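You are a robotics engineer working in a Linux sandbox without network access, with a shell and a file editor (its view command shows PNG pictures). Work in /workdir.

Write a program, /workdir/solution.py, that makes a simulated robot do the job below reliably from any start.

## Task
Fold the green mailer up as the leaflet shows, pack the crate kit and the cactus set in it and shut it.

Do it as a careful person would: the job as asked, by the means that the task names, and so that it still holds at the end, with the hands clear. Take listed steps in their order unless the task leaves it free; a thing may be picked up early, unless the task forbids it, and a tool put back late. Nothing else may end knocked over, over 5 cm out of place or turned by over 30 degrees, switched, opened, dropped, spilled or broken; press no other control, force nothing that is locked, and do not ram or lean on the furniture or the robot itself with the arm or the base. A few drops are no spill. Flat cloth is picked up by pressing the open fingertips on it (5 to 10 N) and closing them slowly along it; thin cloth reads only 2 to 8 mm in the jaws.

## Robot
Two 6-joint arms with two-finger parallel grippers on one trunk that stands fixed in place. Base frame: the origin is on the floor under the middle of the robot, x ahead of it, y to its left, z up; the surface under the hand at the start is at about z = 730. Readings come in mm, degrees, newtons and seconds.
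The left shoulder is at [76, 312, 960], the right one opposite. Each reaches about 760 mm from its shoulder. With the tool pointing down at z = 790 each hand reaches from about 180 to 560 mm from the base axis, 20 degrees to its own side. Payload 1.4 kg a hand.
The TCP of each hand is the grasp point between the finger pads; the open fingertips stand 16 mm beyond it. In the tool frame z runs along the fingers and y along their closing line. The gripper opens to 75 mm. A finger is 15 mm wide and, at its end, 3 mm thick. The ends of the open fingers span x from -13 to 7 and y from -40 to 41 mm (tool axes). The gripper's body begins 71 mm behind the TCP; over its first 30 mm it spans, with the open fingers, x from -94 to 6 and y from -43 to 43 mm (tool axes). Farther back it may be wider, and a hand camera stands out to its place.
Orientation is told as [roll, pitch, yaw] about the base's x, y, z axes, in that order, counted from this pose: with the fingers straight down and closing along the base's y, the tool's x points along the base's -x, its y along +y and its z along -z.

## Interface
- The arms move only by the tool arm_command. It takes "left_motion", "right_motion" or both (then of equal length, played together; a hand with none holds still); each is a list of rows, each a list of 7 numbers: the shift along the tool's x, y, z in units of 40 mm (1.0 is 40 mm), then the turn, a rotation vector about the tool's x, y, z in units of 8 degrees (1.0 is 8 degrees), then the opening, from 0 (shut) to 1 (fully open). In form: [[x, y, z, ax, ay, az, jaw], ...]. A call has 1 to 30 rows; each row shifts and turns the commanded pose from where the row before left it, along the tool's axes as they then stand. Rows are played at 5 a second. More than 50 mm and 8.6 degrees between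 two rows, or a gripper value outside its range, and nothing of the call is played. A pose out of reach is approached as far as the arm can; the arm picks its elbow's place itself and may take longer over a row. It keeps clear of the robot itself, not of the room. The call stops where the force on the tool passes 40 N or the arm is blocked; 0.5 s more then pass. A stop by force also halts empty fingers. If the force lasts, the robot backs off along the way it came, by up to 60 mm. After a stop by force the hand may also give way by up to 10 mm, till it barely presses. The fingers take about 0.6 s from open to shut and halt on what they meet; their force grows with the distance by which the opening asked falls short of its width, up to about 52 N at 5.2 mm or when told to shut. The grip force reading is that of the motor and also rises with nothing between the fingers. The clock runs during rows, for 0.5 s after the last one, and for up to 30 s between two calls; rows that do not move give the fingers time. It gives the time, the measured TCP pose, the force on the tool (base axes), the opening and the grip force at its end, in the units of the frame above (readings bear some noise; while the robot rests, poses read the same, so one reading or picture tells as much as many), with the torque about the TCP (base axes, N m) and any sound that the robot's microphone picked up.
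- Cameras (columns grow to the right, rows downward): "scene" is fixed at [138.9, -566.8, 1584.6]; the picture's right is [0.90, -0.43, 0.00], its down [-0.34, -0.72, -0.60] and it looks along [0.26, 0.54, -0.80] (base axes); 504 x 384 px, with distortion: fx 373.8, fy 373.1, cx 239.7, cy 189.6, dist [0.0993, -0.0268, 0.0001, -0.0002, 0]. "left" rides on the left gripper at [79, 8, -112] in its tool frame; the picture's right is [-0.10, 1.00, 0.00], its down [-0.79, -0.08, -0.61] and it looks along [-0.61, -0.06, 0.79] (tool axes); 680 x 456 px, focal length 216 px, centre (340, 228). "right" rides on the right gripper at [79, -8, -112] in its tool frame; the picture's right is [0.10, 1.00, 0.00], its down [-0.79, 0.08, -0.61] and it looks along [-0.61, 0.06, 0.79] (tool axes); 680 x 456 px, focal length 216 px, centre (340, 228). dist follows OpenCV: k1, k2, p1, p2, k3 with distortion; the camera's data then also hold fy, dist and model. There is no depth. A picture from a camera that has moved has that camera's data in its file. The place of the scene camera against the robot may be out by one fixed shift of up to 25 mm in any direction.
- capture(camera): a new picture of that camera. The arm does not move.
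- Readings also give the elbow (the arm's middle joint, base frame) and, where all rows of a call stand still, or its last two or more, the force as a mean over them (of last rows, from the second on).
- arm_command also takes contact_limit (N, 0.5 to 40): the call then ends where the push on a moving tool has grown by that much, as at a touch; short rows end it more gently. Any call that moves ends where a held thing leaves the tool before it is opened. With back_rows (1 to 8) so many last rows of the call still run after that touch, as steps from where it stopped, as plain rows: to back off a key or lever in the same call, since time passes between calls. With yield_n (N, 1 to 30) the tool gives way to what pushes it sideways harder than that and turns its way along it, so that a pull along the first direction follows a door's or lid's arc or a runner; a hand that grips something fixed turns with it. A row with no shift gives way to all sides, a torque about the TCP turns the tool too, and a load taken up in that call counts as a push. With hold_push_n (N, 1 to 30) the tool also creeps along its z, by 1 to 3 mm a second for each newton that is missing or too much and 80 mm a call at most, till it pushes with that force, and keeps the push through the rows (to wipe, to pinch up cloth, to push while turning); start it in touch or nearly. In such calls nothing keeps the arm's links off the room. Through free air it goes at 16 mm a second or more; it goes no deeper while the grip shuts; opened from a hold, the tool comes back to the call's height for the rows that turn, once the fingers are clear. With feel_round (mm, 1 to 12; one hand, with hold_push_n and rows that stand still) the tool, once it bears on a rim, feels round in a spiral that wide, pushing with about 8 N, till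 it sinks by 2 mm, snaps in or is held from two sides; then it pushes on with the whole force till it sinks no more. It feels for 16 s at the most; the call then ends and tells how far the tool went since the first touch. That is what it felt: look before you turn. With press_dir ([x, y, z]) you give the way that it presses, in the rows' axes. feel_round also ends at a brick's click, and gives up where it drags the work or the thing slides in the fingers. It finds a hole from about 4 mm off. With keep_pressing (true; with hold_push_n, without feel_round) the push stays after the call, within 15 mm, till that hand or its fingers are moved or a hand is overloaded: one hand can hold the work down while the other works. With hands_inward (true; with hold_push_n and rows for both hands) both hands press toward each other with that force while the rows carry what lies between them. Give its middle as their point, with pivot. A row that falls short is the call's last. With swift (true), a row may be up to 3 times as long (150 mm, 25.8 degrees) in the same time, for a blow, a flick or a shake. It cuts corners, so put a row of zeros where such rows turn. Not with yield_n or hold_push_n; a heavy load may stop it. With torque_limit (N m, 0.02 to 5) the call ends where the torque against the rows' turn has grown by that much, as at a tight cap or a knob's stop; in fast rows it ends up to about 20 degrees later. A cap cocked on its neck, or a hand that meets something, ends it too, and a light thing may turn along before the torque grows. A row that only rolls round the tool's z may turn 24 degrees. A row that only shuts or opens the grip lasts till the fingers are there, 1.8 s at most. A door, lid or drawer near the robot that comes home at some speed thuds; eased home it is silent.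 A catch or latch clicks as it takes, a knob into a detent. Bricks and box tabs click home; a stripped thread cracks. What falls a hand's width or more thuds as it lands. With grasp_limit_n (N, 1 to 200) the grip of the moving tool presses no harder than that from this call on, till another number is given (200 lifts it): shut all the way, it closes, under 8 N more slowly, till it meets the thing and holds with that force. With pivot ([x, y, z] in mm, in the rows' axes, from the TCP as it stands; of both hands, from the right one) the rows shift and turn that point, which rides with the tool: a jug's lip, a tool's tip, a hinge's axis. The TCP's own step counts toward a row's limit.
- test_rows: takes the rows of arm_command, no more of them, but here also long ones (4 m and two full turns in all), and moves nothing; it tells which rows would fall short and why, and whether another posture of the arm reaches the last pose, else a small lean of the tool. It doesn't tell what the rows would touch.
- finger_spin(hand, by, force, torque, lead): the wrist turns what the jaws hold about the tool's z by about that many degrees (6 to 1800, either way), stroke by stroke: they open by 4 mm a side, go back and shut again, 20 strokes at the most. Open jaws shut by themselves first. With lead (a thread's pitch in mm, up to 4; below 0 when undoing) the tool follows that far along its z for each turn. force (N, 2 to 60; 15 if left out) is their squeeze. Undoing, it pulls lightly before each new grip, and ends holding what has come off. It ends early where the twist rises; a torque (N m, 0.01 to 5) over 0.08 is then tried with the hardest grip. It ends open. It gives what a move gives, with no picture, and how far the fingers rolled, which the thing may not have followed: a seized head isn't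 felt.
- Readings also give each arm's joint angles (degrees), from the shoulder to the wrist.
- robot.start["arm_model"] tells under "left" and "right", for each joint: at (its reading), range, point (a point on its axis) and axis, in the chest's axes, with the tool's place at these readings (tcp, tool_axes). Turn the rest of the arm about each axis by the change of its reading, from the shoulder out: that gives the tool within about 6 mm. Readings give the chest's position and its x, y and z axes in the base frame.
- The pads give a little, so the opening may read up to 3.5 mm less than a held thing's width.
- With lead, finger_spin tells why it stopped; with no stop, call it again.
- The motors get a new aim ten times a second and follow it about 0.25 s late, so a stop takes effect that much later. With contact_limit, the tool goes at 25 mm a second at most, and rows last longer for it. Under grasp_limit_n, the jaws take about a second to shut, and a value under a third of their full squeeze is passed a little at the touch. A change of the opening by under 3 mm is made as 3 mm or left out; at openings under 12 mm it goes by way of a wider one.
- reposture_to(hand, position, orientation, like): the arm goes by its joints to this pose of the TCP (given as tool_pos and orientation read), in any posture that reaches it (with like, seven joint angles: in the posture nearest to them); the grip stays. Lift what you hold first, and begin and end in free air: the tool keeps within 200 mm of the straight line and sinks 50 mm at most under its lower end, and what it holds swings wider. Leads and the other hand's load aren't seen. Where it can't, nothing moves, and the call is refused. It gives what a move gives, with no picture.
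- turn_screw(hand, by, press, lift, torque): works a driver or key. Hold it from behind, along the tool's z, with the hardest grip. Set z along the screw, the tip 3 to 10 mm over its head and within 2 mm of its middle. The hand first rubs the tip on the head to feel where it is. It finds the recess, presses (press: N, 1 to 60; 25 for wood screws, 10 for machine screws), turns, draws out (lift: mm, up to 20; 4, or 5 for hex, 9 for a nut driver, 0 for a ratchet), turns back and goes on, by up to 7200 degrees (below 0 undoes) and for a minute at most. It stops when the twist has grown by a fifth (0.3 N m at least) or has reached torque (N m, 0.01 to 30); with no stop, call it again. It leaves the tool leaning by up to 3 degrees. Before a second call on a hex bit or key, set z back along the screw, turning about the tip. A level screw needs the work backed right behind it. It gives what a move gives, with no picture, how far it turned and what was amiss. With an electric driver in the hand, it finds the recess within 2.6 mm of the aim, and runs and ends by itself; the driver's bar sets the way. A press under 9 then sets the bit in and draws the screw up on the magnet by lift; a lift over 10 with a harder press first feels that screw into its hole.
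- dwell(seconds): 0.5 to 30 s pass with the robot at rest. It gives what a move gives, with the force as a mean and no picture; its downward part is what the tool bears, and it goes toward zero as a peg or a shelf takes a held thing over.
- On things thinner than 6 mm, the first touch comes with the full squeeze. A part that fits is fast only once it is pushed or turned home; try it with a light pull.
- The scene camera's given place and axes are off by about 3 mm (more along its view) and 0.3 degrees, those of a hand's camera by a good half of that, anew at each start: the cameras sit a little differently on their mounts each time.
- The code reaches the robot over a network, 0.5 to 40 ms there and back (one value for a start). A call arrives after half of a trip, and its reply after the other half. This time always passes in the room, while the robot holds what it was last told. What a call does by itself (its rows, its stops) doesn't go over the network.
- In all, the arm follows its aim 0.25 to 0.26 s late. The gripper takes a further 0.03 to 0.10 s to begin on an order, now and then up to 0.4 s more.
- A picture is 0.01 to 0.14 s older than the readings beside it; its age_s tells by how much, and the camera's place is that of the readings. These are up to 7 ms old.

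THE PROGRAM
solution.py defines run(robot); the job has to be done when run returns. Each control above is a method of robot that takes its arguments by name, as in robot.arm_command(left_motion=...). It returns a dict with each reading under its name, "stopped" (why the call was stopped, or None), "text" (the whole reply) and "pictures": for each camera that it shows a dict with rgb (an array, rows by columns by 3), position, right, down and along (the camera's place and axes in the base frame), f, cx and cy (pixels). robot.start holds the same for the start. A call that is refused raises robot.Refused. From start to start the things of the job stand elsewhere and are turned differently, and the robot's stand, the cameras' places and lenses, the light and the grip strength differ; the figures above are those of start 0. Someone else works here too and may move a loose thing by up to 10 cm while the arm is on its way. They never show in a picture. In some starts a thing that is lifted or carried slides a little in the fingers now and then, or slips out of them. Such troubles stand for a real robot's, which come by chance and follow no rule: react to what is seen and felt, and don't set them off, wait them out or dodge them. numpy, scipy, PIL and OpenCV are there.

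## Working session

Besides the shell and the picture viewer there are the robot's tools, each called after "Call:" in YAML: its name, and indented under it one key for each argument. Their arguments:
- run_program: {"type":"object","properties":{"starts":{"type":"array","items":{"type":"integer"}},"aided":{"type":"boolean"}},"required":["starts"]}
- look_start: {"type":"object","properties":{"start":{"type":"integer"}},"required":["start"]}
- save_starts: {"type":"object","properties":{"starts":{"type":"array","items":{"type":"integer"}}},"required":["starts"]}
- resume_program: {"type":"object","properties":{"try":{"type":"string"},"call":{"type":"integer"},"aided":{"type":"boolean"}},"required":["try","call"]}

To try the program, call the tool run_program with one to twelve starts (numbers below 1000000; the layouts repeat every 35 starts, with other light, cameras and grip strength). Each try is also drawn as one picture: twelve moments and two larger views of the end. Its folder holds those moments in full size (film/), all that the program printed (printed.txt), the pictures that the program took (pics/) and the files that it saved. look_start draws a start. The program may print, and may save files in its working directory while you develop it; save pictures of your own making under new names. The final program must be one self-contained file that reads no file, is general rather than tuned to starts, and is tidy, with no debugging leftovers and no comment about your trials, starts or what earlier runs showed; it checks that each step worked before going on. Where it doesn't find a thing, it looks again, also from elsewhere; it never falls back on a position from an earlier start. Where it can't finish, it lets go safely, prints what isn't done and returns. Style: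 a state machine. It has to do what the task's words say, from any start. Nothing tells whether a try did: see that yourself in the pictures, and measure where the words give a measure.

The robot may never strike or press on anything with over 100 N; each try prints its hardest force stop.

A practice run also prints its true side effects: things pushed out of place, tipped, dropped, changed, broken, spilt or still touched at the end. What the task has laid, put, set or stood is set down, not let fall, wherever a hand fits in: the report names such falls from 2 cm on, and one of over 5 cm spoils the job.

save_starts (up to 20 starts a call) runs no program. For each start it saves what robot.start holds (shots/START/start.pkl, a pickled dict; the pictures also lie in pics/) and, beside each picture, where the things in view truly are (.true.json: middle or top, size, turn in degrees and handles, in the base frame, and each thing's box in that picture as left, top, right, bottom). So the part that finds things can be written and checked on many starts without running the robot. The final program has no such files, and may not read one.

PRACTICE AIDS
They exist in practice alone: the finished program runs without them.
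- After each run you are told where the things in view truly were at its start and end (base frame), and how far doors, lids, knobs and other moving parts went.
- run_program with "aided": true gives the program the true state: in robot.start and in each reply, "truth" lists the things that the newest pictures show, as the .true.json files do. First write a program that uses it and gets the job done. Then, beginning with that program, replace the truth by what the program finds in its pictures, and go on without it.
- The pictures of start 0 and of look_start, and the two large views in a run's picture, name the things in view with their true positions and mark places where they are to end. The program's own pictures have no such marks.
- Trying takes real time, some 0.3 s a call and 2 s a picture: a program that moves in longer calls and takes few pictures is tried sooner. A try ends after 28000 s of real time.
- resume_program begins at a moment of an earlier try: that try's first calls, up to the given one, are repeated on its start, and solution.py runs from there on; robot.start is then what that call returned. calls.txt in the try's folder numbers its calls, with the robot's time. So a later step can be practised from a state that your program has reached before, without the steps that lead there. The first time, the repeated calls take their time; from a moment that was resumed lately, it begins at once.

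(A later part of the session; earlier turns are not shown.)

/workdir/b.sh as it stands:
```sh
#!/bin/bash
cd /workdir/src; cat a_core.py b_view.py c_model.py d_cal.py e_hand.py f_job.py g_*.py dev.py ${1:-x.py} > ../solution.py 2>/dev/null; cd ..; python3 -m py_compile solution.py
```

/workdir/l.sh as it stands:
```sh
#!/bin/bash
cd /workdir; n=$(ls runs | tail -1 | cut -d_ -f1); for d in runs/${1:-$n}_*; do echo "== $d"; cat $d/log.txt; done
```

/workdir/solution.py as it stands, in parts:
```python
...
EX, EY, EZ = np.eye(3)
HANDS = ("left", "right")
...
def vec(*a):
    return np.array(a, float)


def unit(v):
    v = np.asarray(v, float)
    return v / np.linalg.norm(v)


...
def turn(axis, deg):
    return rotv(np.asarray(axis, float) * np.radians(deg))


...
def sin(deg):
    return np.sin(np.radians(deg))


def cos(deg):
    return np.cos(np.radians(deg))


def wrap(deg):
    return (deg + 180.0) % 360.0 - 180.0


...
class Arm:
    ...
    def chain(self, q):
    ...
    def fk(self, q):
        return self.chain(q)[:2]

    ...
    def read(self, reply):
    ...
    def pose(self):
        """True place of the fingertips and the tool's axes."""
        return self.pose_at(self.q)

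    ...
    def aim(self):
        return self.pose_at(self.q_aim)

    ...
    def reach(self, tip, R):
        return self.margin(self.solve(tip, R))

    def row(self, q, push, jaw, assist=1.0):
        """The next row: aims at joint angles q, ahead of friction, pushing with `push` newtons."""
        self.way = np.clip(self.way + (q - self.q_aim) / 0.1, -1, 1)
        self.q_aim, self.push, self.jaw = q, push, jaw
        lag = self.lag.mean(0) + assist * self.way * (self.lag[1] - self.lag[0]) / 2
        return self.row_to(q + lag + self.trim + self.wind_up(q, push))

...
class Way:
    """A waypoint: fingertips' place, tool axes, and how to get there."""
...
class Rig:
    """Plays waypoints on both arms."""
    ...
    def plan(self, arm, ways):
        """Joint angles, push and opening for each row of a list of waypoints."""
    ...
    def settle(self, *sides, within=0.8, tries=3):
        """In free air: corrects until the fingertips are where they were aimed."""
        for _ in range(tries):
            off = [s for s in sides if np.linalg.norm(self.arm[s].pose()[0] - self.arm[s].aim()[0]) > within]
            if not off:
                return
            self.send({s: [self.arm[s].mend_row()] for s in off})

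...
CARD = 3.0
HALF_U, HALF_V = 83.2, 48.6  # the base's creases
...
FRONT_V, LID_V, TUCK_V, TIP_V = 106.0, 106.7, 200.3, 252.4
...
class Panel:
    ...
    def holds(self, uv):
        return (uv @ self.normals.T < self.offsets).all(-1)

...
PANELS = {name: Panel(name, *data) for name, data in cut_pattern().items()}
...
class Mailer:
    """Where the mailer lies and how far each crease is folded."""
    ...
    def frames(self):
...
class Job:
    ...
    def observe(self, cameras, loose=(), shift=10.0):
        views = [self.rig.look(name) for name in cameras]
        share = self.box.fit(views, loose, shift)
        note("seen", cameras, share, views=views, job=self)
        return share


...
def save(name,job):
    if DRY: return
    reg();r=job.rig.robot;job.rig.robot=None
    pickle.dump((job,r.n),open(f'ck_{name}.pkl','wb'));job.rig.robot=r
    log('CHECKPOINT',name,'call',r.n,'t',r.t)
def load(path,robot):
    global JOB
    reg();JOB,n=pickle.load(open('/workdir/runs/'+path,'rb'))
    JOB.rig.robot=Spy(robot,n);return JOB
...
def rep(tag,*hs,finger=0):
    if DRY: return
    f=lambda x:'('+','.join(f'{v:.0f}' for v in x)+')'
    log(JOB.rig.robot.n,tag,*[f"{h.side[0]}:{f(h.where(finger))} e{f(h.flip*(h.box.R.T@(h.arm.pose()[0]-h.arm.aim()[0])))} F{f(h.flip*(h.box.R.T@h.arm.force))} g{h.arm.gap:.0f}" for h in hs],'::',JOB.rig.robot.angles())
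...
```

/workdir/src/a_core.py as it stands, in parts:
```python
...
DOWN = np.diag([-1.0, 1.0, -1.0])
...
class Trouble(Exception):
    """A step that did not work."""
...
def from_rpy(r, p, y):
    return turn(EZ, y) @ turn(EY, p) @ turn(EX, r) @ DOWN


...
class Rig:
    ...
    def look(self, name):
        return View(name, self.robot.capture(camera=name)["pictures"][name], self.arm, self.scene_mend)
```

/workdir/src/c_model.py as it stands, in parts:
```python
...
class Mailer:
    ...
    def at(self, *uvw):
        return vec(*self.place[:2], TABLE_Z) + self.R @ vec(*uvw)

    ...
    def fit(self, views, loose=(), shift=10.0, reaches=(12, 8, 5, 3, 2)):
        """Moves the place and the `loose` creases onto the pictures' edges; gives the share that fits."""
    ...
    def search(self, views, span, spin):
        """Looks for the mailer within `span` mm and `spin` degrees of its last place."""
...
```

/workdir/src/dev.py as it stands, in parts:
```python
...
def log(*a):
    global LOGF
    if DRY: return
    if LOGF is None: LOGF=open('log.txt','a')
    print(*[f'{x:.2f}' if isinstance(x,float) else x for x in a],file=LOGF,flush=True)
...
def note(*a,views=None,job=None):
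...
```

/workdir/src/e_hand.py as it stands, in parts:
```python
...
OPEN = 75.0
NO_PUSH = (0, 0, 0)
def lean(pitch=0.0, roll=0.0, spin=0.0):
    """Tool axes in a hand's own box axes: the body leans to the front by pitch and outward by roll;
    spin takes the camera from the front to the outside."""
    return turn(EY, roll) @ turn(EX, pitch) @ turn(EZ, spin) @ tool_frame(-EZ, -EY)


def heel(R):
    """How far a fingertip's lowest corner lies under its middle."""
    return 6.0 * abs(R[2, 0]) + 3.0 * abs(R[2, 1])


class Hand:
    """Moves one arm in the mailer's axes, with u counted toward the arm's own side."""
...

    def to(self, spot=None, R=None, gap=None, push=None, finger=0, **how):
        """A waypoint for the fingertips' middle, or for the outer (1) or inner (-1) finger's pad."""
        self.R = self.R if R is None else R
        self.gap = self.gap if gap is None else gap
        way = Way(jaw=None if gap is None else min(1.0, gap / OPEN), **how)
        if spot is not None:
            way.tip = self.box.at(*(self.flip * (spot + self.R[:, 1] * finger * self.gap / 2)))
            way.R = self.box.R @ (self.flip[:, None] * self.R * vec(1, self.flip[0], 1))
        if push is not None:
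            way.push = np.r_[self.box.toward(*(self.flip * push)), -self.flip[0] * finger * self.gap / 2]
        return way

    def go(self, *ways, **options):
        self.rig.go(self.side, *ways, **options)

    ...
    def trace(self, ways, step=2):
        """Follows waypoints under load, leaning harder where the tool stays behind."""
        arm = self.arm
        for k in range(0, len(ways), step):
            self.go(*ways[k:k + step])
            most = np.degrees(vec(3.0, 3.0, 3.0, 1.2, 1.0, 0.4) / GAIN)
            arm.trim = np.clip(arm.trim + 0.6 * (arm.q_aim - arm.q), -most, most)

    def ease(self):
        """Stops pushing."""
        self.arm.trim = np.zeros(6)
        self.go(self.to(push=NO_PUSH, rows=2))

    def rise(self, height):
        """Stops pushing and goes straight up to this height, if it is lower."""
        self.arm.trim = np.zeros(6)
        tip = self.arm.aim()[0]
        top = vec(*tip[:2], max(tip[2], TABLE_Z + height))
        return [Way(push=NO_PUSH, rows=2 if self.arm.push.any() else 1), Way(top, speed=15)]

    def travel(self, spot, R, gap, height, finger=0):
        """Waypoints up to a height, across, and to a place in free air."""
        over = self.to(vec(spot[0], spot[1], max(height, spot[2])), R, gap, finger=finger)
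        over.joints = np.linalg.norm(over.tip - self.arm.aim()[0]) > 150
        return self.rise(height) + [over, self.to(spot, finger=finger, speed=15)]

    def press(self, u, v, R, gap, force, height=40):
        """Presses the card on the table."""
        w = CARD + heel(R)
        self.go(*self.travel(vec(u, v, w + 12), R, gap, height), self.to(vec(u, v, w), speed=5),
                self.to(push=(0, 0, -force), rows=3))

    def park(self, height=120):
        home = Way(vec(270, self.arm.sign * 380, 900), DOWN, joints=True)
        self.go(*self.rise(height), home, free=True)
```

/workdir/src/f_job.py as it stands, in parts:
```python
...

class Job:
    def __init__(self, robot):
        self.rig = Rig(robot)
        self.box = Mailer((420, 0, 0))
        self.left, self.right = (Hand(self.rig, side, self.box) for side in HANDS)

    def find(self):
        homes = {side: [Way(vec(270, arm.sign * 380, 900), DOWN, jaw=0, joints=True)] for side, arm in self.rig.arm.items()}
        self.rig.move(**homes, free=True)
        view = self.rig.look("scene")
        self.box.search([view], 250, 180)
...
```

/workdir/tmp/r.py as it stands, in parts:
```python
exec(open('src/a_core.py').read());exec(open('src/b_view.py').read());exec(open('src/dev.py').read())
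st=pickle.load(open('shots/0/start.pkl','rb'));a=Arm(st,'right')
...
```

Call:
run_program:
  starts: [0]
  aided: true

```text
start 0: the program ran to its end; ended at 66 s after 42 calls; force stops 0; side effects: none; picture: runs/024_start0/film.png
truly, at the start (base frame, mm): green mailer middle [398.0, 28.0, 731.0], turned -102.0 degrees; crate kit middle [585.0, 206.0, 738.0], turned -118.0 degrees; green mailer inside top [402.0, 27.0, 733.0], turned -102.0 degrees; cactus set middle [526.0, -179.0, 738.0], turned -158.0 degrees; stair tread middle [271.0, -570.0, 772.0], turned -180.0 degrees; stair tread middle [368.0, -570.0, 772.0], turned -180.0 degrees; newel post middle [470.0, -542.0, 769.0], turned 180.0 degrees; glazed roof panel middle [118.0, -560.0, 738.0], turned 180.0 degrees; stair tread middle [271.0, -662.0, 772.0], turned -180.0 degrees; stair tread middle [368.0, -662.0, 772.0], turned -180.0 degrees; pole sleeve middle [520.0, -542.0, 763.0], turned 180.0 degrees; green mailer left inner wall middle [434.0, 200.0, 731.0], turned to -0.0 degrees (shut 90.0, open 0.0); tiled stair base middle [520.0, -675.0, 839.0], turned 180.0 degrees; green mailer right inner wall middle [363.0, -145.0, 731.0], turned to -0.0 degrees (shut 90.0, open 0.0); green mailer left wall top middle [428.0, 169.0, 731.0], turned to -0.0 degrees (shut 90.0, open 0.0); green mailer right wall top middle [369.0, -114.0, 731.0], turned to -0.0 degrees (shut 90.0, open 0.0)
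truly, at the end (base frame, mm): green mailer middle [398.0, 27.0, 732.0], turned -102.0 degrees; crate kit middle [585.0, 206.0, 738.0], turned -118.0 degrees; green mailer inside top [402.0, 27.0, 733.0], turned -102.0 degrees; cactus set middle [526.0, -179.0, 738.0], turned -158.0 degrees; stair tread middle [271.0, -570.0, 772.0], turned -180.0 degrees; stair tread middle [368.0, -570.0, 772.0], turned -180.0 degrees; glazed roof panel middle [118.0, -560.0, 738.0], turned 180.0 degrees; green mailer left inner wall middle [434.0, 200.0, 732.0], turned to -0.0 degrees (shut 90.0, open 0.0); newel post middle [470.0, -542.0, 769.0], turned 180.0 degrees; green mailer left front ear middle [345.0, 142.0, 732.0], turned to 0.0 degrees (shut 90.0, open 0.0); green mailer left wall top middle [428.0, 169.0, 732.0], turned to 0.0 degrees (shut 90.0, open 0.0); green mailer right inner wall middle [363.0, -145.0, 732.0], turned to -0.0 degrees (shut 90.0, open 0.0); stair tread middle [271.0, -662.0, 772.0], turned -180.0 degrees; green mailer left outer wall middle [421.0, 138.0, 732.0], turned to 0.0 degrees (shut 90.0, open 0.0); stair tread middle [368.0, -662.0, 772.0], turned -180.0 degrees; pole sleeve middle [520.0, -542.0, 763.0], turned 180.0 degrees
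truly, parts that move: green mailer left inner wall turns from 90 (shut) to 0 (open) degrees: -0 at the start, -0 to -0 on the way, -0 at the end; green mailer right inner wall turns from 90 (shut) to 0 (open) degrees: -0 at the start, -0 to -0 on the way, -0 at the end; green mailer left wall top turns from 90 (shut) to 0 (open) degrees: -0 at the start, -0 to -0 on the way, 0 at the end; green mailer right wall top turns from 90 (shut) to 0 (open) degrees: -0 at the start, -0 to 0.2 on the way, 0.2 at the end; green mailer left front ear turns from 90 (shut) to 0 (open) degrees: -0 at the start, -0 to -0 on the way, 0 at the end; green mailer left outer wall turns from 90 (shut) to 0 (open) degrees: -0 at the start, -0 to -0 on the way, 0 at the end; green mailer left back ear turns from 90 (shut) to 0 (open) degrees: 0 at the start, 0 to 0 on the way, 0 at the end; green mailer front wall turns from 90 (shut) to 0 (open) degrees: 0 at the start, 0 to 0 on the way, 0 at the end
```

```bash
cd /workdir; ./l.sh
```

```text
== runs/024_start0
2 [ 407.2   48.5 -101.8]
40 calibrated 14 0.51 [395.8  37.6 -99.8]
[ 18.5 -10.3  -0.3] [array([-1.8, -0.3,  0.1,  1.3,  0.2, -0.6]), array([ 1.9, -0.8,  0.5, -3.4,  0.4, -1.7])]
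42 seen ['scene'] 0.99 [395.6  37.8 -99.9]  ::  |398,27,-102
CHECKPOINT cal call 42 t 65.00
```

```bash
cd /workdir; python3 - <<'E'
p='src/e_hand.py';s=open(p).read()
s=s.replace('''push=None, finger=0, **how):''','''push=None, finger=0, shut=False, **how):''')
s=s.replace('''way = Way(jaw=None if gap is None else min(1.0, gap / OPEN), **how)''','''way = Way(jaw=0.0 if shut else None if gap is None else min(1.0, gap / OPEN), **how)''')
s+='''
    def peel(self, crease, way, length, R, top):
        """Raises a flat flap: one finger stands by its crease, the other pinches its edge, and the hand rolls."""
        way = vec(*way, 0)
        axis, span = np.cross(way, EZ), length + 3
        foot = 1 if R[:, 1] @ way > 0 else -1
        pivot = vec(*crease, CARD + heel(R)) - 3 * way
        level = turn(axis, -1 - np.degrees(CARD / span)) @ R
        self.go(*self.travel(pivot + 6 * EZ, level, span + 5, 40, foot), free=True)
        self.rig.settle(self.side)
        self.go(self.to(pivot, finger=foot, speed=4), self.to(push=(0, 0, -25), finger=foot, rows=3))
        self.go(self.to(shut=True), self.to(pivot, gap=span, finger=foot, shut=True, rows=4), grasp_limit_n=10)
        rep("pinch", self, finger=foot)
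        self.go(*[self.to(pivot + EZ * 3 * sin(max(t, 0)), turn(axis, t) @ R, push=(0, 0, -25), finger=foot, speed=10)
                  for t in np.linspace(0, top, 6)])
        rep("rolled", self, finger=foot)
        held = self.arm.gap > span - 12
        self.go(self.to(gap=min(OPEN, span + 12)), self.to(rows=2), self.to(push=NO_PUSH, rows=2),
                self.to(pivot + 45 * EZ, turn(axis, 0.6 * top) @ R, finger=foot, speed=15), grasp_limit_n=200)
        return held
'''
open(p,'w').write(s)
E
cat > src/g_1.py <<'E'

    def drag(self, goal):
        """Slides the mailer toward a place under two fingertips; turns it by 60 degrees at most."""
        box = self.box
        goal = vec(goal[0], goal[1], box.place[2] + np.clip(wrap(goal[2] - box.place[2]), -60, 60))
        stops = [Mailer(box.place + (goal - box.place) * s) for s in np.linspace(0, 1, 5)]
        choices = []
        for hand in (self.left, self.right):
            for spin in range(-180, 180, 30):
                for pitch in (0, 10, 20):
                    R = turn(EZ, spin) @ lean(pitch)
                    ways = [Hand(self.rig, hand.side, stop).to(vec(0, 0, CARD), R) for stop in stops[::4]]
                    margin = min(hand.arm.reach(way.tip, way.R) for way in ways)
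                    choices.append((min(margin, 15) - 0.1 * pitch - 0.02 * abs(spin), len(choices), hand, R))
        _, _, hand, R = max(choices)
        hand.press(0, 0, R, 70, 9)
        slide = unit(np.r_[goal[:2] - box.place[:2], 0] + 1e-6) * 3.0
        ways = []
        for stop in stops[1:]:
            box.place = stop.place
            ways.append(hand.to(vec(0, 0, CARD + heel(R)), R, speed=8))
            ways[-1].push = np.r_[slide - 9 * EZ, 0]
        hand.go(*ways)
        rep("dragged", hand)
        box.place[:2] += (hand.arm.pose()[0] - hand.arm.aim()[0])[:2]
        here = hand.arm.pose()[0]
        hand.go(Way(vec(*here[:2], hand.arm.aim()[0][2]), push=(0, 0, -6), rows=2), Way(push=NO_PUSH, rows=2),
                Way(here + 110 * EZ - hand.arm.aim()[1][:, 0] * 0, speed=15), free=True)
        return hand

    def fold_front(self):
        actor, holder, box = self.right, self.left, self.box
        R = lean(0, 25, 90)
        holder.park()
        actor.go(*actor.travel(vec(60, -80, 50), R, OPEN, 60), free=True)
        self.observe(["right"])
        actor.peel((58, -HALF_V), (0, -1), FRONT_V - HALF_V, R, 40)
        box.angle["front"] = 14
        self.observe(["right"], ["front"])
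        save("peeled", self)
        self.flip_front()

    def flip_front(self):
        actor, holder, box = self.right, self.left, self.box
        R = lean(8, 28, 90)
        holder.press(55, 24, lean(3), OPEN, 30)

        def contact(angle):
            out, over = vec(0, -cos(angle), sin(angle)), vec(0, sin(angle), cos(angle))
            hinge = vec(60, -HALF_V, CARD / 2)
            if angle < 80:
                spot = hinge + 57.5 * out - 15 * EZ + vec(0, 2, 0)
                spot[2] = max(spot[2], heel(R) + 0.5)
            else:
                spot = hinge + 43 * out - 1.5 * over - EZ * heel(R) * cos(angle)
            return spot, 3.6 * over - out * np.interp(angle, (30, 60), (5, 0))

        first = box.angle["front"]
        spot, push = contact(first)
        actor.go(*actor.travel(spot + vec(0, -7, 0), R, OPEN, 45, -1), actor.to(spot, finger=-1, speed=4),
                 actor.to(push=vec(0, 5, 0), finger=-1, rows=2))
        rep("at edge", actor, holder, finger=-1)
        for part in ((25, 35, 45), (55, 65, 80), (95, 110, 125), (140, 155, 170), (180,)):
            actor.trace([actor.to(spot, R, push=push, finger=-1, speed=8) for spot, push in map(contact, part)], 3)
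            box.angle["front"] = part[-1]
            rep(part[-1], actor, finger=-1)
        actor.go(actor.to(push=(0, 0, -10), finger=-1, rows=3))
        rep("pressed", actor, holder, finger=-1)
        actor.ease()
        box.angle["front"] = 90
        actor.go(*[actor.to(contact(t)[0], finger=-1, speed=12) for t in (160, 140, 120, 100, 80)])
        actor.go(*actor.rise(100))
        holder.go(*holder.rise(100))
        self.observe(["left", "right"], ["front"])
E
cat > src/dry_dev.py <<'E'
def hand_spheres(gap,sg):
    o=[]
    for t in np.linspace(0,1,6):
        for s in(-1,1):
            for k in(0,.5,1): o.append([-(78*t-2)*k*(t>0),s*(gap/2*(1-t)+(10+gap*.25)*t+2),12-78*t,4+7*t])
    for a in np.linspace(-79,-9,4):
        for b in np.linspace(-28,28,4): o.append([a,b,-86,16])
    for z in np.linspace(-110,-150,3): o.append([-44,0,z,33])
    for t in np.linspace(0,1,8): o.append([82*t-44*(1-t),8*sg*t,-116*t-125*(1-t),8 if t<1 else 16])
    return np.array(o)
def bodies(a,q,j):
    t=np.linspace(0,1,7)[:,None];cap=lambda a,b,r:np.c_[a+(b-a)*t,np.full(7,r)]
    p,R,Q,A=a.chain(q);rad=unit(Q[4]-Q[5]-A[5]*((Q[4]-Q[5])@A[5]));ax=A[4]*np.sign(A[4]@rad);T=lambda *v:p+R@vec(*v)
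    P=np.vstack([cap(Q[2],Q[3],38),cap(Q[3],Q[3],55),cap(Q[4]-ax*24,Q[4]+ax*21,38),cap(Q[5]-R[:,2]*6,Q[5]-R[:,2]*40,35),cap(T(-44,0,-100),T(-44,0,-130),35),cap(T(-57,0,-86),T(-20,0,-86),41),cap(T(-44,0,-140),T(85,8*a.sign,-125),20)])
    p,R=a.fk(q+a.cal[:6]);h=hand_spheres(j*75,a.sign);return P,np.c_[h[:,:3]@R.T+p,h[:,3]]
GRID=np.mgrid[-208:209:6,-104:254:6].reshape(2,-1).T+.1
GR={n:np.c_[GRID[p.holds(GRID)],np.full(p.holds(GRID).sum(),1.5)] for n,p in PANELS.items()}
def cloud(box):
    f=box.frames();return np.vstack([GR[n]@f[n][0].T+f[n][1] for n in PANELS]),sum([[n]*len(GR[n]) for n in PANELS],[])
def clear(rig,cl):
    B=[bodies(a,a.q,a.jaw) for a in rig.arm.values()];P=[b[0] for b in B];S=[b[1] for b in B]
    D=lambda X:np.linalg.norm(X[0][:,None,:3]-X[1][None,:,:3],axis=2)-X[0][:,3:]-X[1][:,3]
    d=D(P);d[28:,28:]=99
    X=np.vstack([s[12:] for s in S]+[p[:28] for p in P]);e=np.linalg.norm(X[:,None,:3]-cl[0],axis=2)-X[:,3:]
    k=np.unravel_index(e.argmin(),e.shape);Y=np.vstack(S+[p[14:] for p in P])
    plank=(np.linalg.norm(np.maximum(np.c_[Y[:,0]-150,np.abs(Y[:,2]-835)-15],0),axis=1)-Y[:,3]).min()
    return [d.min(),D(S).min(),min((s[36:,2]-s[36:,3]).min() for s in S)-730,min(a.margin(a.q) for a in rig.arm.values()),plank,e.min()],cl[1][k[1]]+'/'+('L','R','arm','arm')[k[0]//(len(S[0])-12)]+str(k[0]%(len(S[0])-12)+12)
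def dry_move(self,left=(),right=(),free=False,**o):
    import traceback
    plans={s:self.plan(self.arm[s],w) for s,w in zip(HANDS,(left,right)) if w};m=[];nm=[];cl=cloud(JOB.box)
    for k in range(max(len(p) for p in plans.values())):
        for s,p in plans.items():
            if k<len(p): a=self.arm[s];a.row(*p[k]);a.q=a.q_aim;a.gap=a.jaw*75 or JOB.__dict__[s].gap
        c,n=clear(self,cl);m.append(c);nm.append(n)
    m=np.array(m);n=nm[m[:,5].argmin()];m=m.min(0)
    bad=[f'{k} {x:.0f}' for k,x,l in zip(('arms','hands','table','joint','plank',n),m,(25,10,5,4,10,3)) if x<l]
    if bad: print('  tight',bad,[f'{f.name}:{f.line[:40]}' for f in traceback.extract_stack()[1:-1] if f.name not in('go','move','run')][-2:])
E
cat > dry.py <<'E'
import sys,types,collections
m=types.ModuleType('x');sys.modules['x']=m
exec(compile(open('/workdir/solution.py').read(),'/workdir/solution.py','exec'),m.__dict__)
exec(open('/workdir/src/dry_dev.py').read(),m.__dict__)
m.DRY=True;m.Rig.move=m.dry_move;m.Rig.look=lambda s,n:None;m.Rig.settle=lambda s,*a,**k:None;m.Job.observe=lambda *a,**k:1.0
class Fake:
    start={};Refused=Exception
    def dwell(s,**k): return {}
try: m.run(Fake());print('dry ok')
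except m.Trouble as e:
    import traceback;print('TROUBLE',e,[f'{f.name}:{f.line[:60]}' for f in traceback.extract_tb(e.__traceback__)[2:-3]])
E
cat > src/x.py <<'E'
def run(robot):
    j=load('024_start0/ck_cal.pkl',robot)
    h=j.drag(vec(365,0,-90));j.observe([h.side,'scene'])
    j.fold_front();save('front',j)
E
./b.sh; python3 dry.py
```

```text
  tight ['arms 17'] ['flip_front:holder.press(55, 24, lean(3), OPEN, 30)', 'press:self.go(*self.travel(vec(u, v, w + 12), ']
  tight ['arms 21'] ['fold_front:self.flip_front()', 'flip_front:actor.go(*actor.travel(spot + vec(0, -7,']
dry ok
```

Call:
resume_program:
  try: "024_start0"
  call: 42
  aided: true

```text
start 0: the program crashed; ended at 86 s after 11 calls; force stops 1, the hardest at 40 N; side effects: none; picture: runs/025_start0/film.png
truly, at the start (base frame, mm): green mailer middle [398.0, 28.0, 731.0], turned -102.0 degrees; crate kit middle [585.0, 206.0, 738.0], turned -118.0 degrees; green mailer inside top [402.0, 27.0, 733.0], turned -102.0 degrees; cactus set middle [526.0, -179.0, 738.0], turned -158.0 degrees; stair tread middle [271.0, -570.0, 772.0], turned -180.0 degrees; stair tread middle [368.0, -570.0, 772.0], turned -180.0 degrees; newel post middle [470.0, -542.0, 769.0], turned 180.0 degrees; glazed roof panel middle [118.0, -560.0, 738.0], turned 180.0 degrees; stair tread middle [271.0, -662.0, 772.0], turned -180.0 degrees; stair tread middle [368.0, -662.0, 772.0], turned -180.0 degrees; pole sleeve middle [520.0, -542.0, 763.0], turned 180.0 degrees; green mailer left inner wall middle [434.0, 200.0, 731.0], turned to -0.0 degrees (shut 90.0, open 0.0); tiled stair base middle [520.0, -675.0, 839.0], turned 180.0 degrees; green mailer right inner wall middle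 [363.0, -145.0, 731.0], turned to -0.0 degrees (shut 90.0, open 0.0); green mailer left wall top middle [428.0, 169.0, 731.0], turned to -0.0 degrees (shut 90.0, open 0.0); green mailer right wall top middle [369.0, -114.0, 731.0], turned to -0.0 degrees (shut 90.0, open 0.0)
truly, at the end (base frame, mm): green mailer middle [382.0, 6.0, 732.0], turned -99.0 degrees; crate kit middle [585.0, 206.0, 738.0], turned -118.0 degrees; green mailer inside top [386.0, 5.0, 733.0], turned -99.0 degrees; cactus set middle [526.0, -179.0, 738.0], turned -158.0 degrees; green mailer right front ear middle [291.0, -82.0, 732.0], turned to 0.0 degrees (shut 90.0, open 0.0); green mailer front wall middle [306.0, 18.0, 732.0], turned to 0.2 degrees (shut 90.0, open 0.0); green mailer right outer wall middle [364.0, -105.0, 732.0], turned to 0.0 degrees (shut 90.0, open 0.0); green mailer right wall top middle [359.0, -137.0, 732.0], turned to 0.2 degrees (shut 90.0, open 0.0); green mailer right inner wall middle [354.0, -168.0, 732.0], turned to -0.0 degrees (shut 90.0, open 0.0); green mailer right back ear middle [441.0, -106.0, 732.0], turned to 0.0 degrees (shut 90.0, open 0.0); green mailer left front ear middle [323.0, 117.0, 732.0], turned to 0.0 degrees (shut 90.0, open 0.0); green mailer back wall middle [459.0, -7.0, 731.0], turned to 0.0 degrees (shut 90.0, open 0.0); green mailer left outer wall middle [400.0, 117.0, 732.0], turned to 0.1 degrees (shut 90.0, open 0.0); green mailer left wall top middle [405.0, 149.0, 732.0], turned to 0.0 degrees (shut 90.0, open 0.0); green mailer left back ear middle [473.0, 93.0, 732.0], turned to 0.2 degrees (shut 90.0, open 0.0); green mailer right lid wing middle [518.0, -111.0, 732.0], turned to 0.1 degrees (shut 90.0, open 0.0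)
truly, parts that move: green mailer left inner wall turns from 90 (shut) to 0 (open) degrees: -0 at the start, -0 to -0 on the way, -0 at the end; green mailer right inner wall turns from 90 (shut) to 0 (open) degrees: -0 at the start, -0 to -0 on the way, -0 at the end; green mailer left wall top turns from 90 (shut) to 0 (open) degrees: -0 at the start, -0 to -0 on the way, 0 at the end; green mailer right wall top turns from 90 (shut) to 0 (open) degrees: -0 at the start, -0 to 0.2 on the way, 0.2 at the end; green mailer left front ear turns from 90 (shut) to 0 (open) degrees: -0 at the start, -0 to -0 on the way, 0 at the end; green mailer left outer wall turns from 90 (shut) to 0 (open) degrees: -0 at the start, -0 to 0.2 on the way, 0.1 at the end; green mailer left back ear turns from 90 (shut) to 0 (open) degrees: 0 at the start, 0 to 0.2 on the way, 0.2 at the end; green mailer front wall turns from 90 (shut) to 0 (open) degrees: 0 at the start, 0 to 0.2 on the way, 0.2 at the end
Traceback (most recent call last):
  File "solution.py", line 1005, in run
    j.fold_front();save('front',j)
    ~~~~~~~~~~~~^^
  File "solution.py", line 897, in fold_front
    actor.peel((58, -HALF_V), (0, -1), FRONT_V - HALF_V, R, 40)
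    ~~~~~~~~~~^^^^^^^^^^^^^^^^^^^^^^^^^^^^^^^^^^^^^^^^^^^^^^^^^
  File "solution.py", line 781, in peel
    self.go(self.to(pivot, finger=foot, speed=4), self.to(push=(0, 0, -25), finger=foot, rows=3))
    ~~~~~~~^^^^^^^^^^^^^^^^^^^^^^^^^^^^^^^^^^^^^^^^^^^^^^^^^^^^^^^^^^^^^^^^^^^^^^^^^^^^^^^^^^^^^^
  File "solution.py", line 730, in go
    self.rig.go(self.side, *ways, **options)
    ~~~~~~~~~~~^^^^^^^^^^^^^^^^^^^^^^^^^^^^^
  File "solution.py", line 335, in go
    self.move(**{side: ways}, **options)
    ~~~~~~~~~^^^^^^^^^^^^^^^^^^^^^^^^^^^
  File "solution.py", line 329, in move
    self.send(rows, **options)
    ~~~~~~~~~^^^^^^^^^^^^^^^^^
  File "solution.py", line 315, in send
    raise Trouble("a move was cut short: %s" % (reply["stopped"] or short[0]))
sol.Trouble: a move was cut short: stopped in row 4 (right hand): the force on the tool passed its limit at 40 N (the readings are from after the stop); the commanded pose is now the measured one
```

```bash
cd /workdir; ./l.sh
```

```text
== runs/025_start0
44 dragged r:(-3,5,3) e(-1,7,-1) F(-5,4,8) g70 ::  |382,6,-99
47 seen ['right', 'scene'] 1.00 [380.3  15.7 -97.1]  ::  |382,6,-99
50 seen ['right'] 0.92 [380.7  14.7 -97.4]  ::  |382,6,-99
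   # 53 ['stops so far: 1, the hardest at 40 N', 'stopped in row 4 (right hand): the force on the tool passed its limit at 40 N (the readings are from after the stop); the commanded pose is now the me']
```

```bash
cd /workdir
cat > src/x.py <<'E'
def run(robot):
    j=load('024_start0/ck_cal.pkl',robot);h=j.right;spy=j.rig.robot
    sg=1
    for R,gap,F in((lean(0),70,3),(lean(20),70,4),(lean(20),70,12),(lean(-12,0,90),0,6),(lean(0,25,90),70,6),(lean(0,20,0),0,6),(lean(0),0,6),(lean(35),70,6)):
        h.press(0,0,R,gap,F,25);j.rig.look('scene') if F==3 else 0
        a=h.arm.pose()[0];m=vec(*spy.fresh['green mailer']['centre']) if not DRY else 0
        h.go(h.to(vec(0,-40*sg,3+heel(R)),push=(0,-.4*F*sg,-F),speed=8),h.to(rows=2))
        if not DRY:
            d=vec(*spy.fresh['green mailer']['centre'])-m
            log(gap,F,'hand',h.arm.pose()[0]-a,'box',d,h.arm.force);j.box.place[:2]+=d[:2]
        h.go(Way(vec(*h.arm.pose()[0][:2],h.arm.aim()[0][2]),push=(0,0,-F),rows=2),*h.rise(0)[:1]);sg=-sg
E
./b.sh; python3 dry.py | tail -3
```

```text
TROUBLE the right hand cannot reach [396.  38. 755.] ['press:self.go(*self.travel(vec(u, v, w + 12), R, gap, height), sel', 'go:self.rig.go(self.side, *ways, **options)']
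```

Call:
resume_program:
  try: "024_start0"
  call: 42
  aided: true

```text
start 0: the program crashed; ended at 88 s after 10 calls; force stops 0; side effects: mailer is still touched; picture: runs/026_start0/film.png
truly, at the start (base frame, mm): green mailer middle [398.0, 28.0, 731.0], turned -102.0 degrees; crate kit middle [585.0, 206.0, 738.0], turned -118.0 degrees; green mailer inside top [402.0, 27.0, 733.0], turned -102.0 degrees; cactus set middle [526.0, -179.0, 738.0], turned -158.0 degrees; stair tread middle [271.0, -570.0, 772.0], turned -180.0 degrees; stair tread middle [368.0, -570.0, 772.0], turned -180.0 degrees; newel post middle [470.0, -542.0, 769.0], turned 180.0 degrees; glazed roof panel middle [118.0, -560.0, 738.0], turned 180.0 degrees; stair tread middle [271.0, -662.0, 772.0], turned -180.0 degrees; stair tread middle [368.0, -662.0, 772.0], turned -180.0 degrees; pole sleeve middle [520.0, -542.0, 763.0], turned 180.0 degrees; green mailer left inner wall middle [434.0, 200.0, 731.0], turned to -0.0 degrees (shut 90.0, open 0.0); tiled stair base middle [520.0, -675.0, 839.0], turned 180.0 degrees; green mailer right inner wall middle [363.0, -145.0, 731.0], turned to -0.0 degrees (shut 90.0, open 0.0); green mailer left wall top middle [428.0, 169.0, 731.0], turned to -0.0 degrees (shut 90.0, open 0.0); green mailer right wall top middle [369.0, -114.0, 731.0], turned to -0.0 degrees (shut 90.0, open 0.0)
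truly, at the end (base frame, mm): green mailer middle [375.0, 37.0, 731.0], turned -104.0 degrees; crate kit middle [585.0, 206.0, 738.0], turned -118.0 degrees; green mailer inside top [379.0, 36.0, 733.0], turned -104.0 degrees; cactus set middle [526.0, -179.0, 738.0], turned -158.0 degrees; green mailer front wall middle [301.0, 55.0, 732.0], turned to 0.2 degrees (shut 90.0, open 0.0); green mailer back wall middle [451.0, 18.0, 732.0], turned to 0.0 degrees (shut 90.0, open 0.0); green mailer right outer wall middle [349.0, -73.0, 732.0], turned to 0.1 degrees (shut 90.0, open 0.0); green mailer right front ear middle [278.0, -43.0, 732.0], turned to 0.0 degrees (shut 90.0, open 0.0); green mailer left outer wall middle [402.0, 146.0, 732.0], turned to 0.2 degrees (shut 90.0, open 0.0); green mailer left front ear middle [326.0, 153.0, 732.0], turned to 0.0 degrees (shut 90.0, open 0.0); green mailer right back ear middle [425.0, -80.0, 732.0], turned to 0.0 degrees (shut 90.0, open 0.0); green mailer left back ear middle [473.0, 117.0, 732.0], turned to 0.0 degrees (shut 90.0, open 0.0); green mailer right wall top middle [341.0, -104.0, 732.0], turned to 0.2 degrees (shut 90.0, open 0.0); green mailer left wall top middle [410.0, 177.0, 732.0], turned to 0.0 degrees (shut 90.0, open 0.0); green mailer lid middle [525.0, 0.0, 732.0], turned to -0.0 degrees (shut 90.0, open 0.0); green mailer right inner wall middle [334.0, -135.0, 732.0], turned to -0.0 degrees (shut 90.0, open 0.0)
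truly, parts that move: green mailer left inner wall turns from 90 (shut) to 0 (open) degrees: -0 at the start, -0 to -0 on the way, -0 at the end; green mailer right inner wall turns from 90 (shut) to 0 (open) degrees: -0 at the start, -0 to -0 on the way, -0 at the end; green mailer left wall top turns from 90 (shut) to 0 (open) degrees: -0 at the start, -0 to -0 on the way, 0 at the end; green mailer right wall top turns from 90 (shut) to 0 (open) degrees: -0 at the start, -0 to 0.2 on the way, 0.2 at the end; green mailer left front ear turns from 90 (shut) to 0 (open) degrees: 0 at the start, 0 to 0 on the way, 0 at the end; green mailer left outer wall turns from 90 (shut) to 0 (open) degrees: 0 at the start, 0 to 0.2 on the way, 0.2 at the end; green mailer front wall turns from 90 (shut) to 0 (open) degrees: 0 at the start, 0 to 0.2 on the way, 0.2 at the end; green mailer back wall turns from 90 (shut) to 0 (open) degrees: 0 at the start, 0 to 0 on the way, 0 at the end
Traceback (most recent call last):
  File "solution.py", line 1006, in run
    h.press(0,0,R,gap,F,25);j.rig.look('scene') if F==3 else 0
    ~~~~~~~^^^^^^^^^^^^^^^^
  File "solution.py", line 765, in press
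    self.go(*self.travel(vec(u, v, w + 12), R, gap, height), self.to(vec(u, v, w), speed=5),
    ~~~~~~~^^^^^^^^^^^^^^^^^^^^^^^^^^^^^^^^^^^^^^^^^^^^^^^^^^^^^^^^^^^^^^^^^^^^^^^^^^^^^^^^^
  File "solution.py", line 730, in go
    self.rig.go(self.side, *ways, **options)
    ~~~~~~~~~~~^^^^^^^^^^^^^^^^^^^^^^^^^^^^^
  File "solution.py", line 335, in go
    self.move(**{side: ways}, **options)
    ~~~~~~~~~^^^^^^^^^^^^^^^^^^^^^^^^^^^
  File "solution.py", line 319, in move
    plans = {side: self.plan(self.arm[side], ways) for side, ways in zip(HANDS, (left, right)) if ways}
                   ~~~~~~~~~^^^^^^^^^^^^^^^^^^^^^^
  File "solution.py", line 300, in plan
    raise Trouble("the %s hand cannot reach %s" % (arm.side, np.round(tip1)))
sol.Trouble: the right hand cannot reach [374.  48. 755.]
```

```bash
cd /workdir; ./l.sh
```

```text
== runs/026_start0
70 3 hand [-33.6   8.5   1.2] box [-15.   5.   0.] [ 2.9 -0.2  1.8]
70 4 hand [36.6 -1.9 -0.4] box [17.  0.  0.] [-2.4 -0.8  2.4]
70 12 hand [-36.7   5.2   1.1] box [-24.   5.   0.] [5.4 0.6 9.2]
```

```bash
cd /workdir; python3 - <<'E'
p='src/e_hand.py';s=open(p).read()
s=s.replace("push=(0, 0, -25)","push=(0, 0, -20)").replace("grasp_limit_n=10","grasp_limit_n=8").replace("length + 3\n","length + 4\n").replace("heel(R)) - 3 * way","heel(R)) - 4 * way")
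open(p,'w').write(s)
p='src/g_1.py';s=open(p).read()
a=s.index("    def drag(");b=s.index("    def fold_front")
s=s[:a]+'''    def drag(self, goal):
        """One stroke of two fingertips toward a place; they slip, and the card goes about half as far."""
        box = self.box
        shift, spin = np.r_[goal[:2] - box.place[:2], 0] / DRAG_SHARE, wrap(goal[2] - box.place[2]) / DRAG_SHARE
        share = min(1.0, 110 / (np.linalg.norm(shift) + 1e-6), 80 / (abs(spin) + 1e-6))
        shift, spin = shift * share, spin * share
        first = box.at(0, 15, CARD) - shift * (1 - DRAG_SHARE) / 2
        choices = []
        for hand in (self.left, self.right):
            for yaw in range(-150, 151, 15):
                for pitch in (-20, -10, 0, 10):
                    R = from_rpy(0, pitch, yaw)
                    margin = min(hand.arm.reach(first, R), hand.arm.reach(first + shift, turn(EZ, spin) @ R))
                    choices.append((min(margin, 15) - 0.1 * abs(pitch) - 0.02 * abs(yaw + spin / 2), len(choices), hand, R))
        _, _, hand, R = max(choices)
        first = first + EZ * heel(R)
        other = self.left if hand is self.right else self.right
        other.park()
        push = np.r_[unit(shift + 1e-6)[:2] * min(4.0, np.linalg.norm(shift) / 8), -12]
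        hand.go(*hand.rise(40), Way(first + 40 * EZ, R, jaw=70 / OPEN, joints=True), Way(first, speed=10),
                Way(push=(0, 0, -12), rows=3), Way(first + shift, turn(EZ, spin) @ R, push=push, speed=10), Way(rows=1))
        here = np.r_[hand.arm.pose()[0][:2], first[2]]
        hand.go(Way(here, push=(0, 0, -8), rows=2), Way(push=NO_PUSH, rows=2), Way(here + 110 * EZ, speed=20), free=True)
        box.place = box.place + np.r_[shift[:2], spin] * DRAG_SHARE
        view = self.rig.look(hand.side)
        box.search([view], 40, 24)
        note("dragged", box.fit([view]), views=[view], job=self)

    def bring(self, goal):
        for _ in range(12):
            off = self.box.place - goal
            if np.hypot(*off[:2]) < 10 and abs(wrap(off[2])) < 4:
                return
            self.drag(goal)
        raise Trouble("the blank does not slide into place")

'''+s[b:]
s=s.replace("lean(3), OPEN, 30)","lean(3), OPEN, 24)").replace("holder.press(55,","holder.press(60,")
open(p,'w').write(s)
p='src/f_job.py';s=open(p).read()
s=s.replace("\n\nclass Job:","DRAG_SHARE = 0.55\n\n\nclass Job:")
open(p,'w').write(s)
p='src/e_hand.py';s=open(p).read()
s=s.replace('''        home = Way(vec(270, self.arm.sign * 380, 900), DOWN, joints=True)
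        self.go(*self.rise(height), home, free=True)''','''        home = Way(vec(270, self.arm.sign * 380, 900), DOWN, joints=True)
        if np.linalg.norm(self.arm.aim()[0] - home.tip) > 30:
            self.go(*self.rise(height), home, free=True)''')
open(p,'w').write(s)
E
cat > src/x.py <<'E'
def run(robot):
    j=load('024_start0/ck_cal.pkl',robot)
    if DRY: j.box.place=vec(365,0,-90)
    j.bring(vec(365,0,-90));save('placed',j)
    j.fold_front();save('front',j)
E
./b.sh; python3 dry.py | tail -3
```

```text
  tight ['arms 24'] ['flip_front:holder.press(60, 24, lean(3), OPEN, 24)', 'press:self.go(*self.travel(vec(u, v, w + 12), ']
dry ok
```

Call:
resume_program:
  try: "024_start0"
  call: 42
  aided: true

```text
start 0: the program crashed; ended at 161 s after 39 calls; force stops 0; side effects: none; picture: runs/027_start0/film.png
truly, at the start (base frame, mm): green mailer middle [398.0, 28.0, 731.0], turned -102.0 degrees; crate kit middle [585.0, 206.0, 738.0], turned -118.0 degrees; green mailer inside top [402.0, 27.0, 733.0], turned -102.0 degrees; cactus set middle [526.0, -179.0, 738.0], turned -158.0 degrees; stair tread middle [271.0, -570.0, 772.0], turned -180.0 degrees; stair tread middle [368.0, -570.0, 772.0], turned -180.0 degrees; newel post middle [470.0, -542.0, 769.0], turned 180.0 degrees; glazed roof panel middle [118.0, -560.0, 738.0], turned 180.0 degrees; stair tread middle [271.0, -662.0, 772.0], turned -180.0 degrees; stair tread middle [368.0, -662.0, 772.0], turned -180.0 degrees; pole sleeve middle [520.0, -542.0, 763.0], turned 180.0 degrees; green mailer left inner wall middle [434.0, 200.0, 731.0], turned to -0.0 degrees (shut 90.0, open 0.0); tiled stair base middle [520.0, -675.0, 839.0], turned 180.0 degrees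; green mailer right inner wall middle [363.0, -145.0, 731.0], turned to -0.0 degrees (shut 90.0, open 0.0); green mailer left wall top middle [428.0, 169.0, 731.0], turned to -0.0 degrees (shut 90.0, open 0.0); green mailer right wall top middle [369.0, -114.0, 731.0], turned to -0.0 degrees (shut 90.0, open 0.0)
truly, at the end (base frame, mm): green mailer middle [369.0, -8.0, 732.0], turned -96.0 degrees; crate kit middle [585.0, 206.0, 738.0], turned -118.0 degrees; green mailer inside top [373.0, -8.0, 733.0], turned -96.0 degrees; cactus set middle [526.0, -197.0, 738.0], turned -163.0 degrees; green mailer back wall middle [446.0, -16.0, 732.0], turned to 0.0 degrees (shut 90.0, open 0.0); green mailer front wall middle [292.0, 0.0, 732.0], turned to 0.4 degrees (shut 90.0, open 0.0); green mailer left outer wall middle [381.0, 104.0, 732.0], turned to 0.0 degrees (shut 90.0, open 0.0); green mailer right outer wall middle [357.0, -120.0, 732.0], turned to 0.1 degrees (shut 90.0, open 0.0); green mailer left back ear middle [455.0, 85.0, 732.0], turned to 0.0 degrees (shut 90.0, open 0.0); green mailer right back ear middle [434.0, -116.0, 732.0], turned to 0.2 degrees (shut 90.0, open 0.0); green mailer left front ear middle [304.0, 101.0, 732.0], turned to 0.0 degrees (shut 90.0, open 0.0); green mailer right front ear middle [283.0, -100.0, 732.0], turned to 0.2 degrees (shut 90.0, open 0.0); green mailer lid middle [522.0, -24.0, 732.0], turned to -0.0 degrees (shut 90.0, open 0.0); green mailer left wall top middle [384.0, 136.0, 732.0], turned to 0.0 degrees (shut 90.0, open 0.0); green mailer right wall top middle [354.0, -152.0, 732.0], turned to 0.0 degrees (shut 90.0, open 0.0); green mailer left lid wing middle [531.0, 69.0, 732.0], turned to 0.1 degrees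 (shut 90.0, open 0.0)
truly, parts that move: green mailer left inner wall turns from 90 (shut) to 0 (open) degrees: -0 at the start, -0 to -0 on the way, -0 at the end; green mailer right inner wall turns from 90 (shut) to 0 (open) degrees: -0 at the start, -0 to -0 on the way, -0 at the end; green mailer left wall top turns from 90 (shut) to 0 (open) degrees: -0 at the start, -0 to -0 on the way, 0 at the end; green mailer right wall top turns from 90 (shut) to 0 (open) degrees: -0 at the start, -0 to 0.2 on the way, 0 at the end; green mailer left front ear turns from 90 (shut) to 0 (open) degrees: 0 at the start, 0 to 0 on the way, 0 at the end; green mailer left outer wall turns from 90 (shut) to 0 (open) degrees: 0 at the start, 0 to 0.2 on the way, 0 at the end; green mailer back wall turns from 90 (shut) to 0 (open) degrees: 0 at the start, 0 to 0 on the way, 0 at the end; green mailer front wall turns from 90 (shut) to 0 (open) degrees: 0.1 at the start, 0.1 to 0.4 on the way, 0.4 at the end
Traceback (most recent call last):
  File "solution.py", line 1014, in run
    j.bring(vec(365,0,-90));save('placed',j)
    ~~~~~~~^^^^^^^^^^^^^^^^
  File "solution.py", line 898, in bring
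    raise Trouble("the blank does not slide into place")
sol.Trouble: the blank does not slide into place
```

```bash
cd /workdir; ./l.sh
```

```text
== runs/027_start0
46 dragged 1.00 [360.1 -25.2 -95.7]  ::  |362,-32,-97
51 dragged 1.00 [367.9  10.8 -95.5]  ::  |370,0,-98
54 dragged 0.99 [370.5   2.7 -95.1]  ::  |370,-7,-97
57 dragged 1.00 [369.2   2.7 -94.6]  ::  |370,-7,-97
60 dragged 0.99 [369.4   2.8 -94.6]  ::  |370,-7,-97
63 dragged 1.00 [368.9   2.6 -94.6]  ::  |370,-7,-97
66 dragged 1.00 [369.7   2.2 -94.4]  ::  |370,-7,-97
69 dragged 1.00 [368.9   2.4 -94.4]  ::  |370,-7,-97
72 dragged 1.00 [368.7   2.1 -94.3]  ::  |370,-7,-96
75 dragged 1.00 [368.2   3.8 -94.1]  ::  |370,-7,-96
78 dragged 0.99 [369.5   1.3 -94.2]  ::  |370,-7,-96
81 dragged 1.00 [368.6   2.1 -93.8]  ::  |369,-8,-96
```

```bash
cd /workdir
python3 - <<'E'
p='src/g_1.py';s=open(p).read()
a=s.index("    def drag(");b=s.index("    def fold_front")
s=s[:a]+'''    def stroke(self, strokes, gap, press, jaw_yaw=None):
        """Of several paths on the table, slides the fingertips along the one that a hand reaches best."""
        choices = []
        for path in strokes:
            for hand in (self.left, self.right):
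                for yaw in range(-45, 46, 45):
                    for pitch in (-30, -20, -10, 0, 10):
                        R = from_rpy(0, pitch, yaw)
                        margin = min(hand.arm.reach(p, R) for p in (path[0], path[-1]))
                        cost = 0.1 * abs(pitch) + 0.02 * abs(yaw) + 0.02 * abs(path[0][0] - 330) - 0.01 * hand.arm.sign * path[0][1]
                        choices.append((min(margin, 15) - cost, len(choices), hand, R, path))
        _, _, hand, R, path = max(choices)
        path = [p + EZ * heel(R) for p in path]
        (self.left if hand is self.right else self.right).park()
        push = np.r_[unit(path[-1] - path[0])[:2] * 0.35 * press, -press]
        hand.go(*hand.rise(40), Way(path[0] + 40 * EZ, R, jaw=gap / OPEN, joints=True), Way(path[0], speed=10),
                Way(push=(0, 0, -press), rows=3), *[Way(p, push=push, speed=8) for p in path[1:]], Way(rows=1))
        here = np.r_[hand.arm.pose()[0][:2], path[-1][2]]
        hand.go(Way(here, push=(0, 0, -0.7 * press), rows=2), Way(push=NO_PUSH, rows=2), Way(here + 110 * EZ, speed=20), free=True)
        return hand

    def drag(self, shift):
        """Drags the blank under two fingertips, which slip a little."""
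        shift = np.r_[shift, 0] * min(1.1, 90 / np.linalg.norm(shift))
        first = self.box.at(0, 10, CARD) - shift / 4
        hand = self.stroke([[first, first + shift]], 70, 12)
        self.box.place = self.box.place + shift * 0.75
        return hand

    def swing(self, spin):
        """Turns the blank by pushing the long edge of a side wall."""
        box, strokes, s = self.box, [], np.sign(spin)
        for end in (-1, 1):
            centre, spot = box.at(-80 * end, 45, 0), box.at(182 * end, -51 * end * s, 0)
            strokes.append([centre + turn(EZ, t) @ (spot - centre) for t in np.linspace(-2.5 * s, spin, 5)])
        hand = self.stroke(strokes, 0, 4)
        box.place = box.place + vec(0, 0, spin)
        return hand

    def bring(self, goal):
        """Slides the flat blank to a place, turning it about its middle."""
        for _ in range(30):
            spin = wrap(goal[2] - self.box.place[2])
            shift = (Mailer(goal).at(*MIDDLE) - self.box.at(*MIDDLE))[:2]
            if np.linalg.norm(shift) > (30 if abs(spin) > 3 else 10):
                hand = self.drag(shift)
            elif abs(spin) > 3:
                hand = self.swing(np.clip(spin, -24, 24))
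            else:
                return
            view = self.rig.look(hand.side)
            self.box.search([view], 48, 12)
            note("moved", self.box.fit([view]), views=[view], job=self)
        raise Trouble("the blank does not slide into place")

'''+s[b:]
open(p,'w').write(s)
p='src/f_job.py';s=open(p).read()
s=s.replace("DRAG_SHARE = 0.55","MIDDLE = (0, 60, 0)")
open(p,'w').write(s)
p='src/dev.py';s=open(p).read()
s+='''def guard(f):
    def run(robot):
        try: f(robot)
        except Exception as e:
            if DRY: raise
            import traceback;log('EXC',repr(e)[:200],[f'{x.name}:{x.line[:50]}' for x in traceback.extract_tb(e.__traceback__)[1:] if x.name not in('go','move','send')][-3:])
    return run
'''
open(p,'w').write(s)
E
sed -i 's/^def run/@guard\ndef run/' src/x.py; ./b.sh; python3 dry.py | tail -3
```

```text
  tight ['arms 24'] ['flip_front:holder.press(60, 24, lean(3), OPEN, 24)', 'press:self.go(*self.travel(vec(u, v, w + 12), ']
dry ok
```

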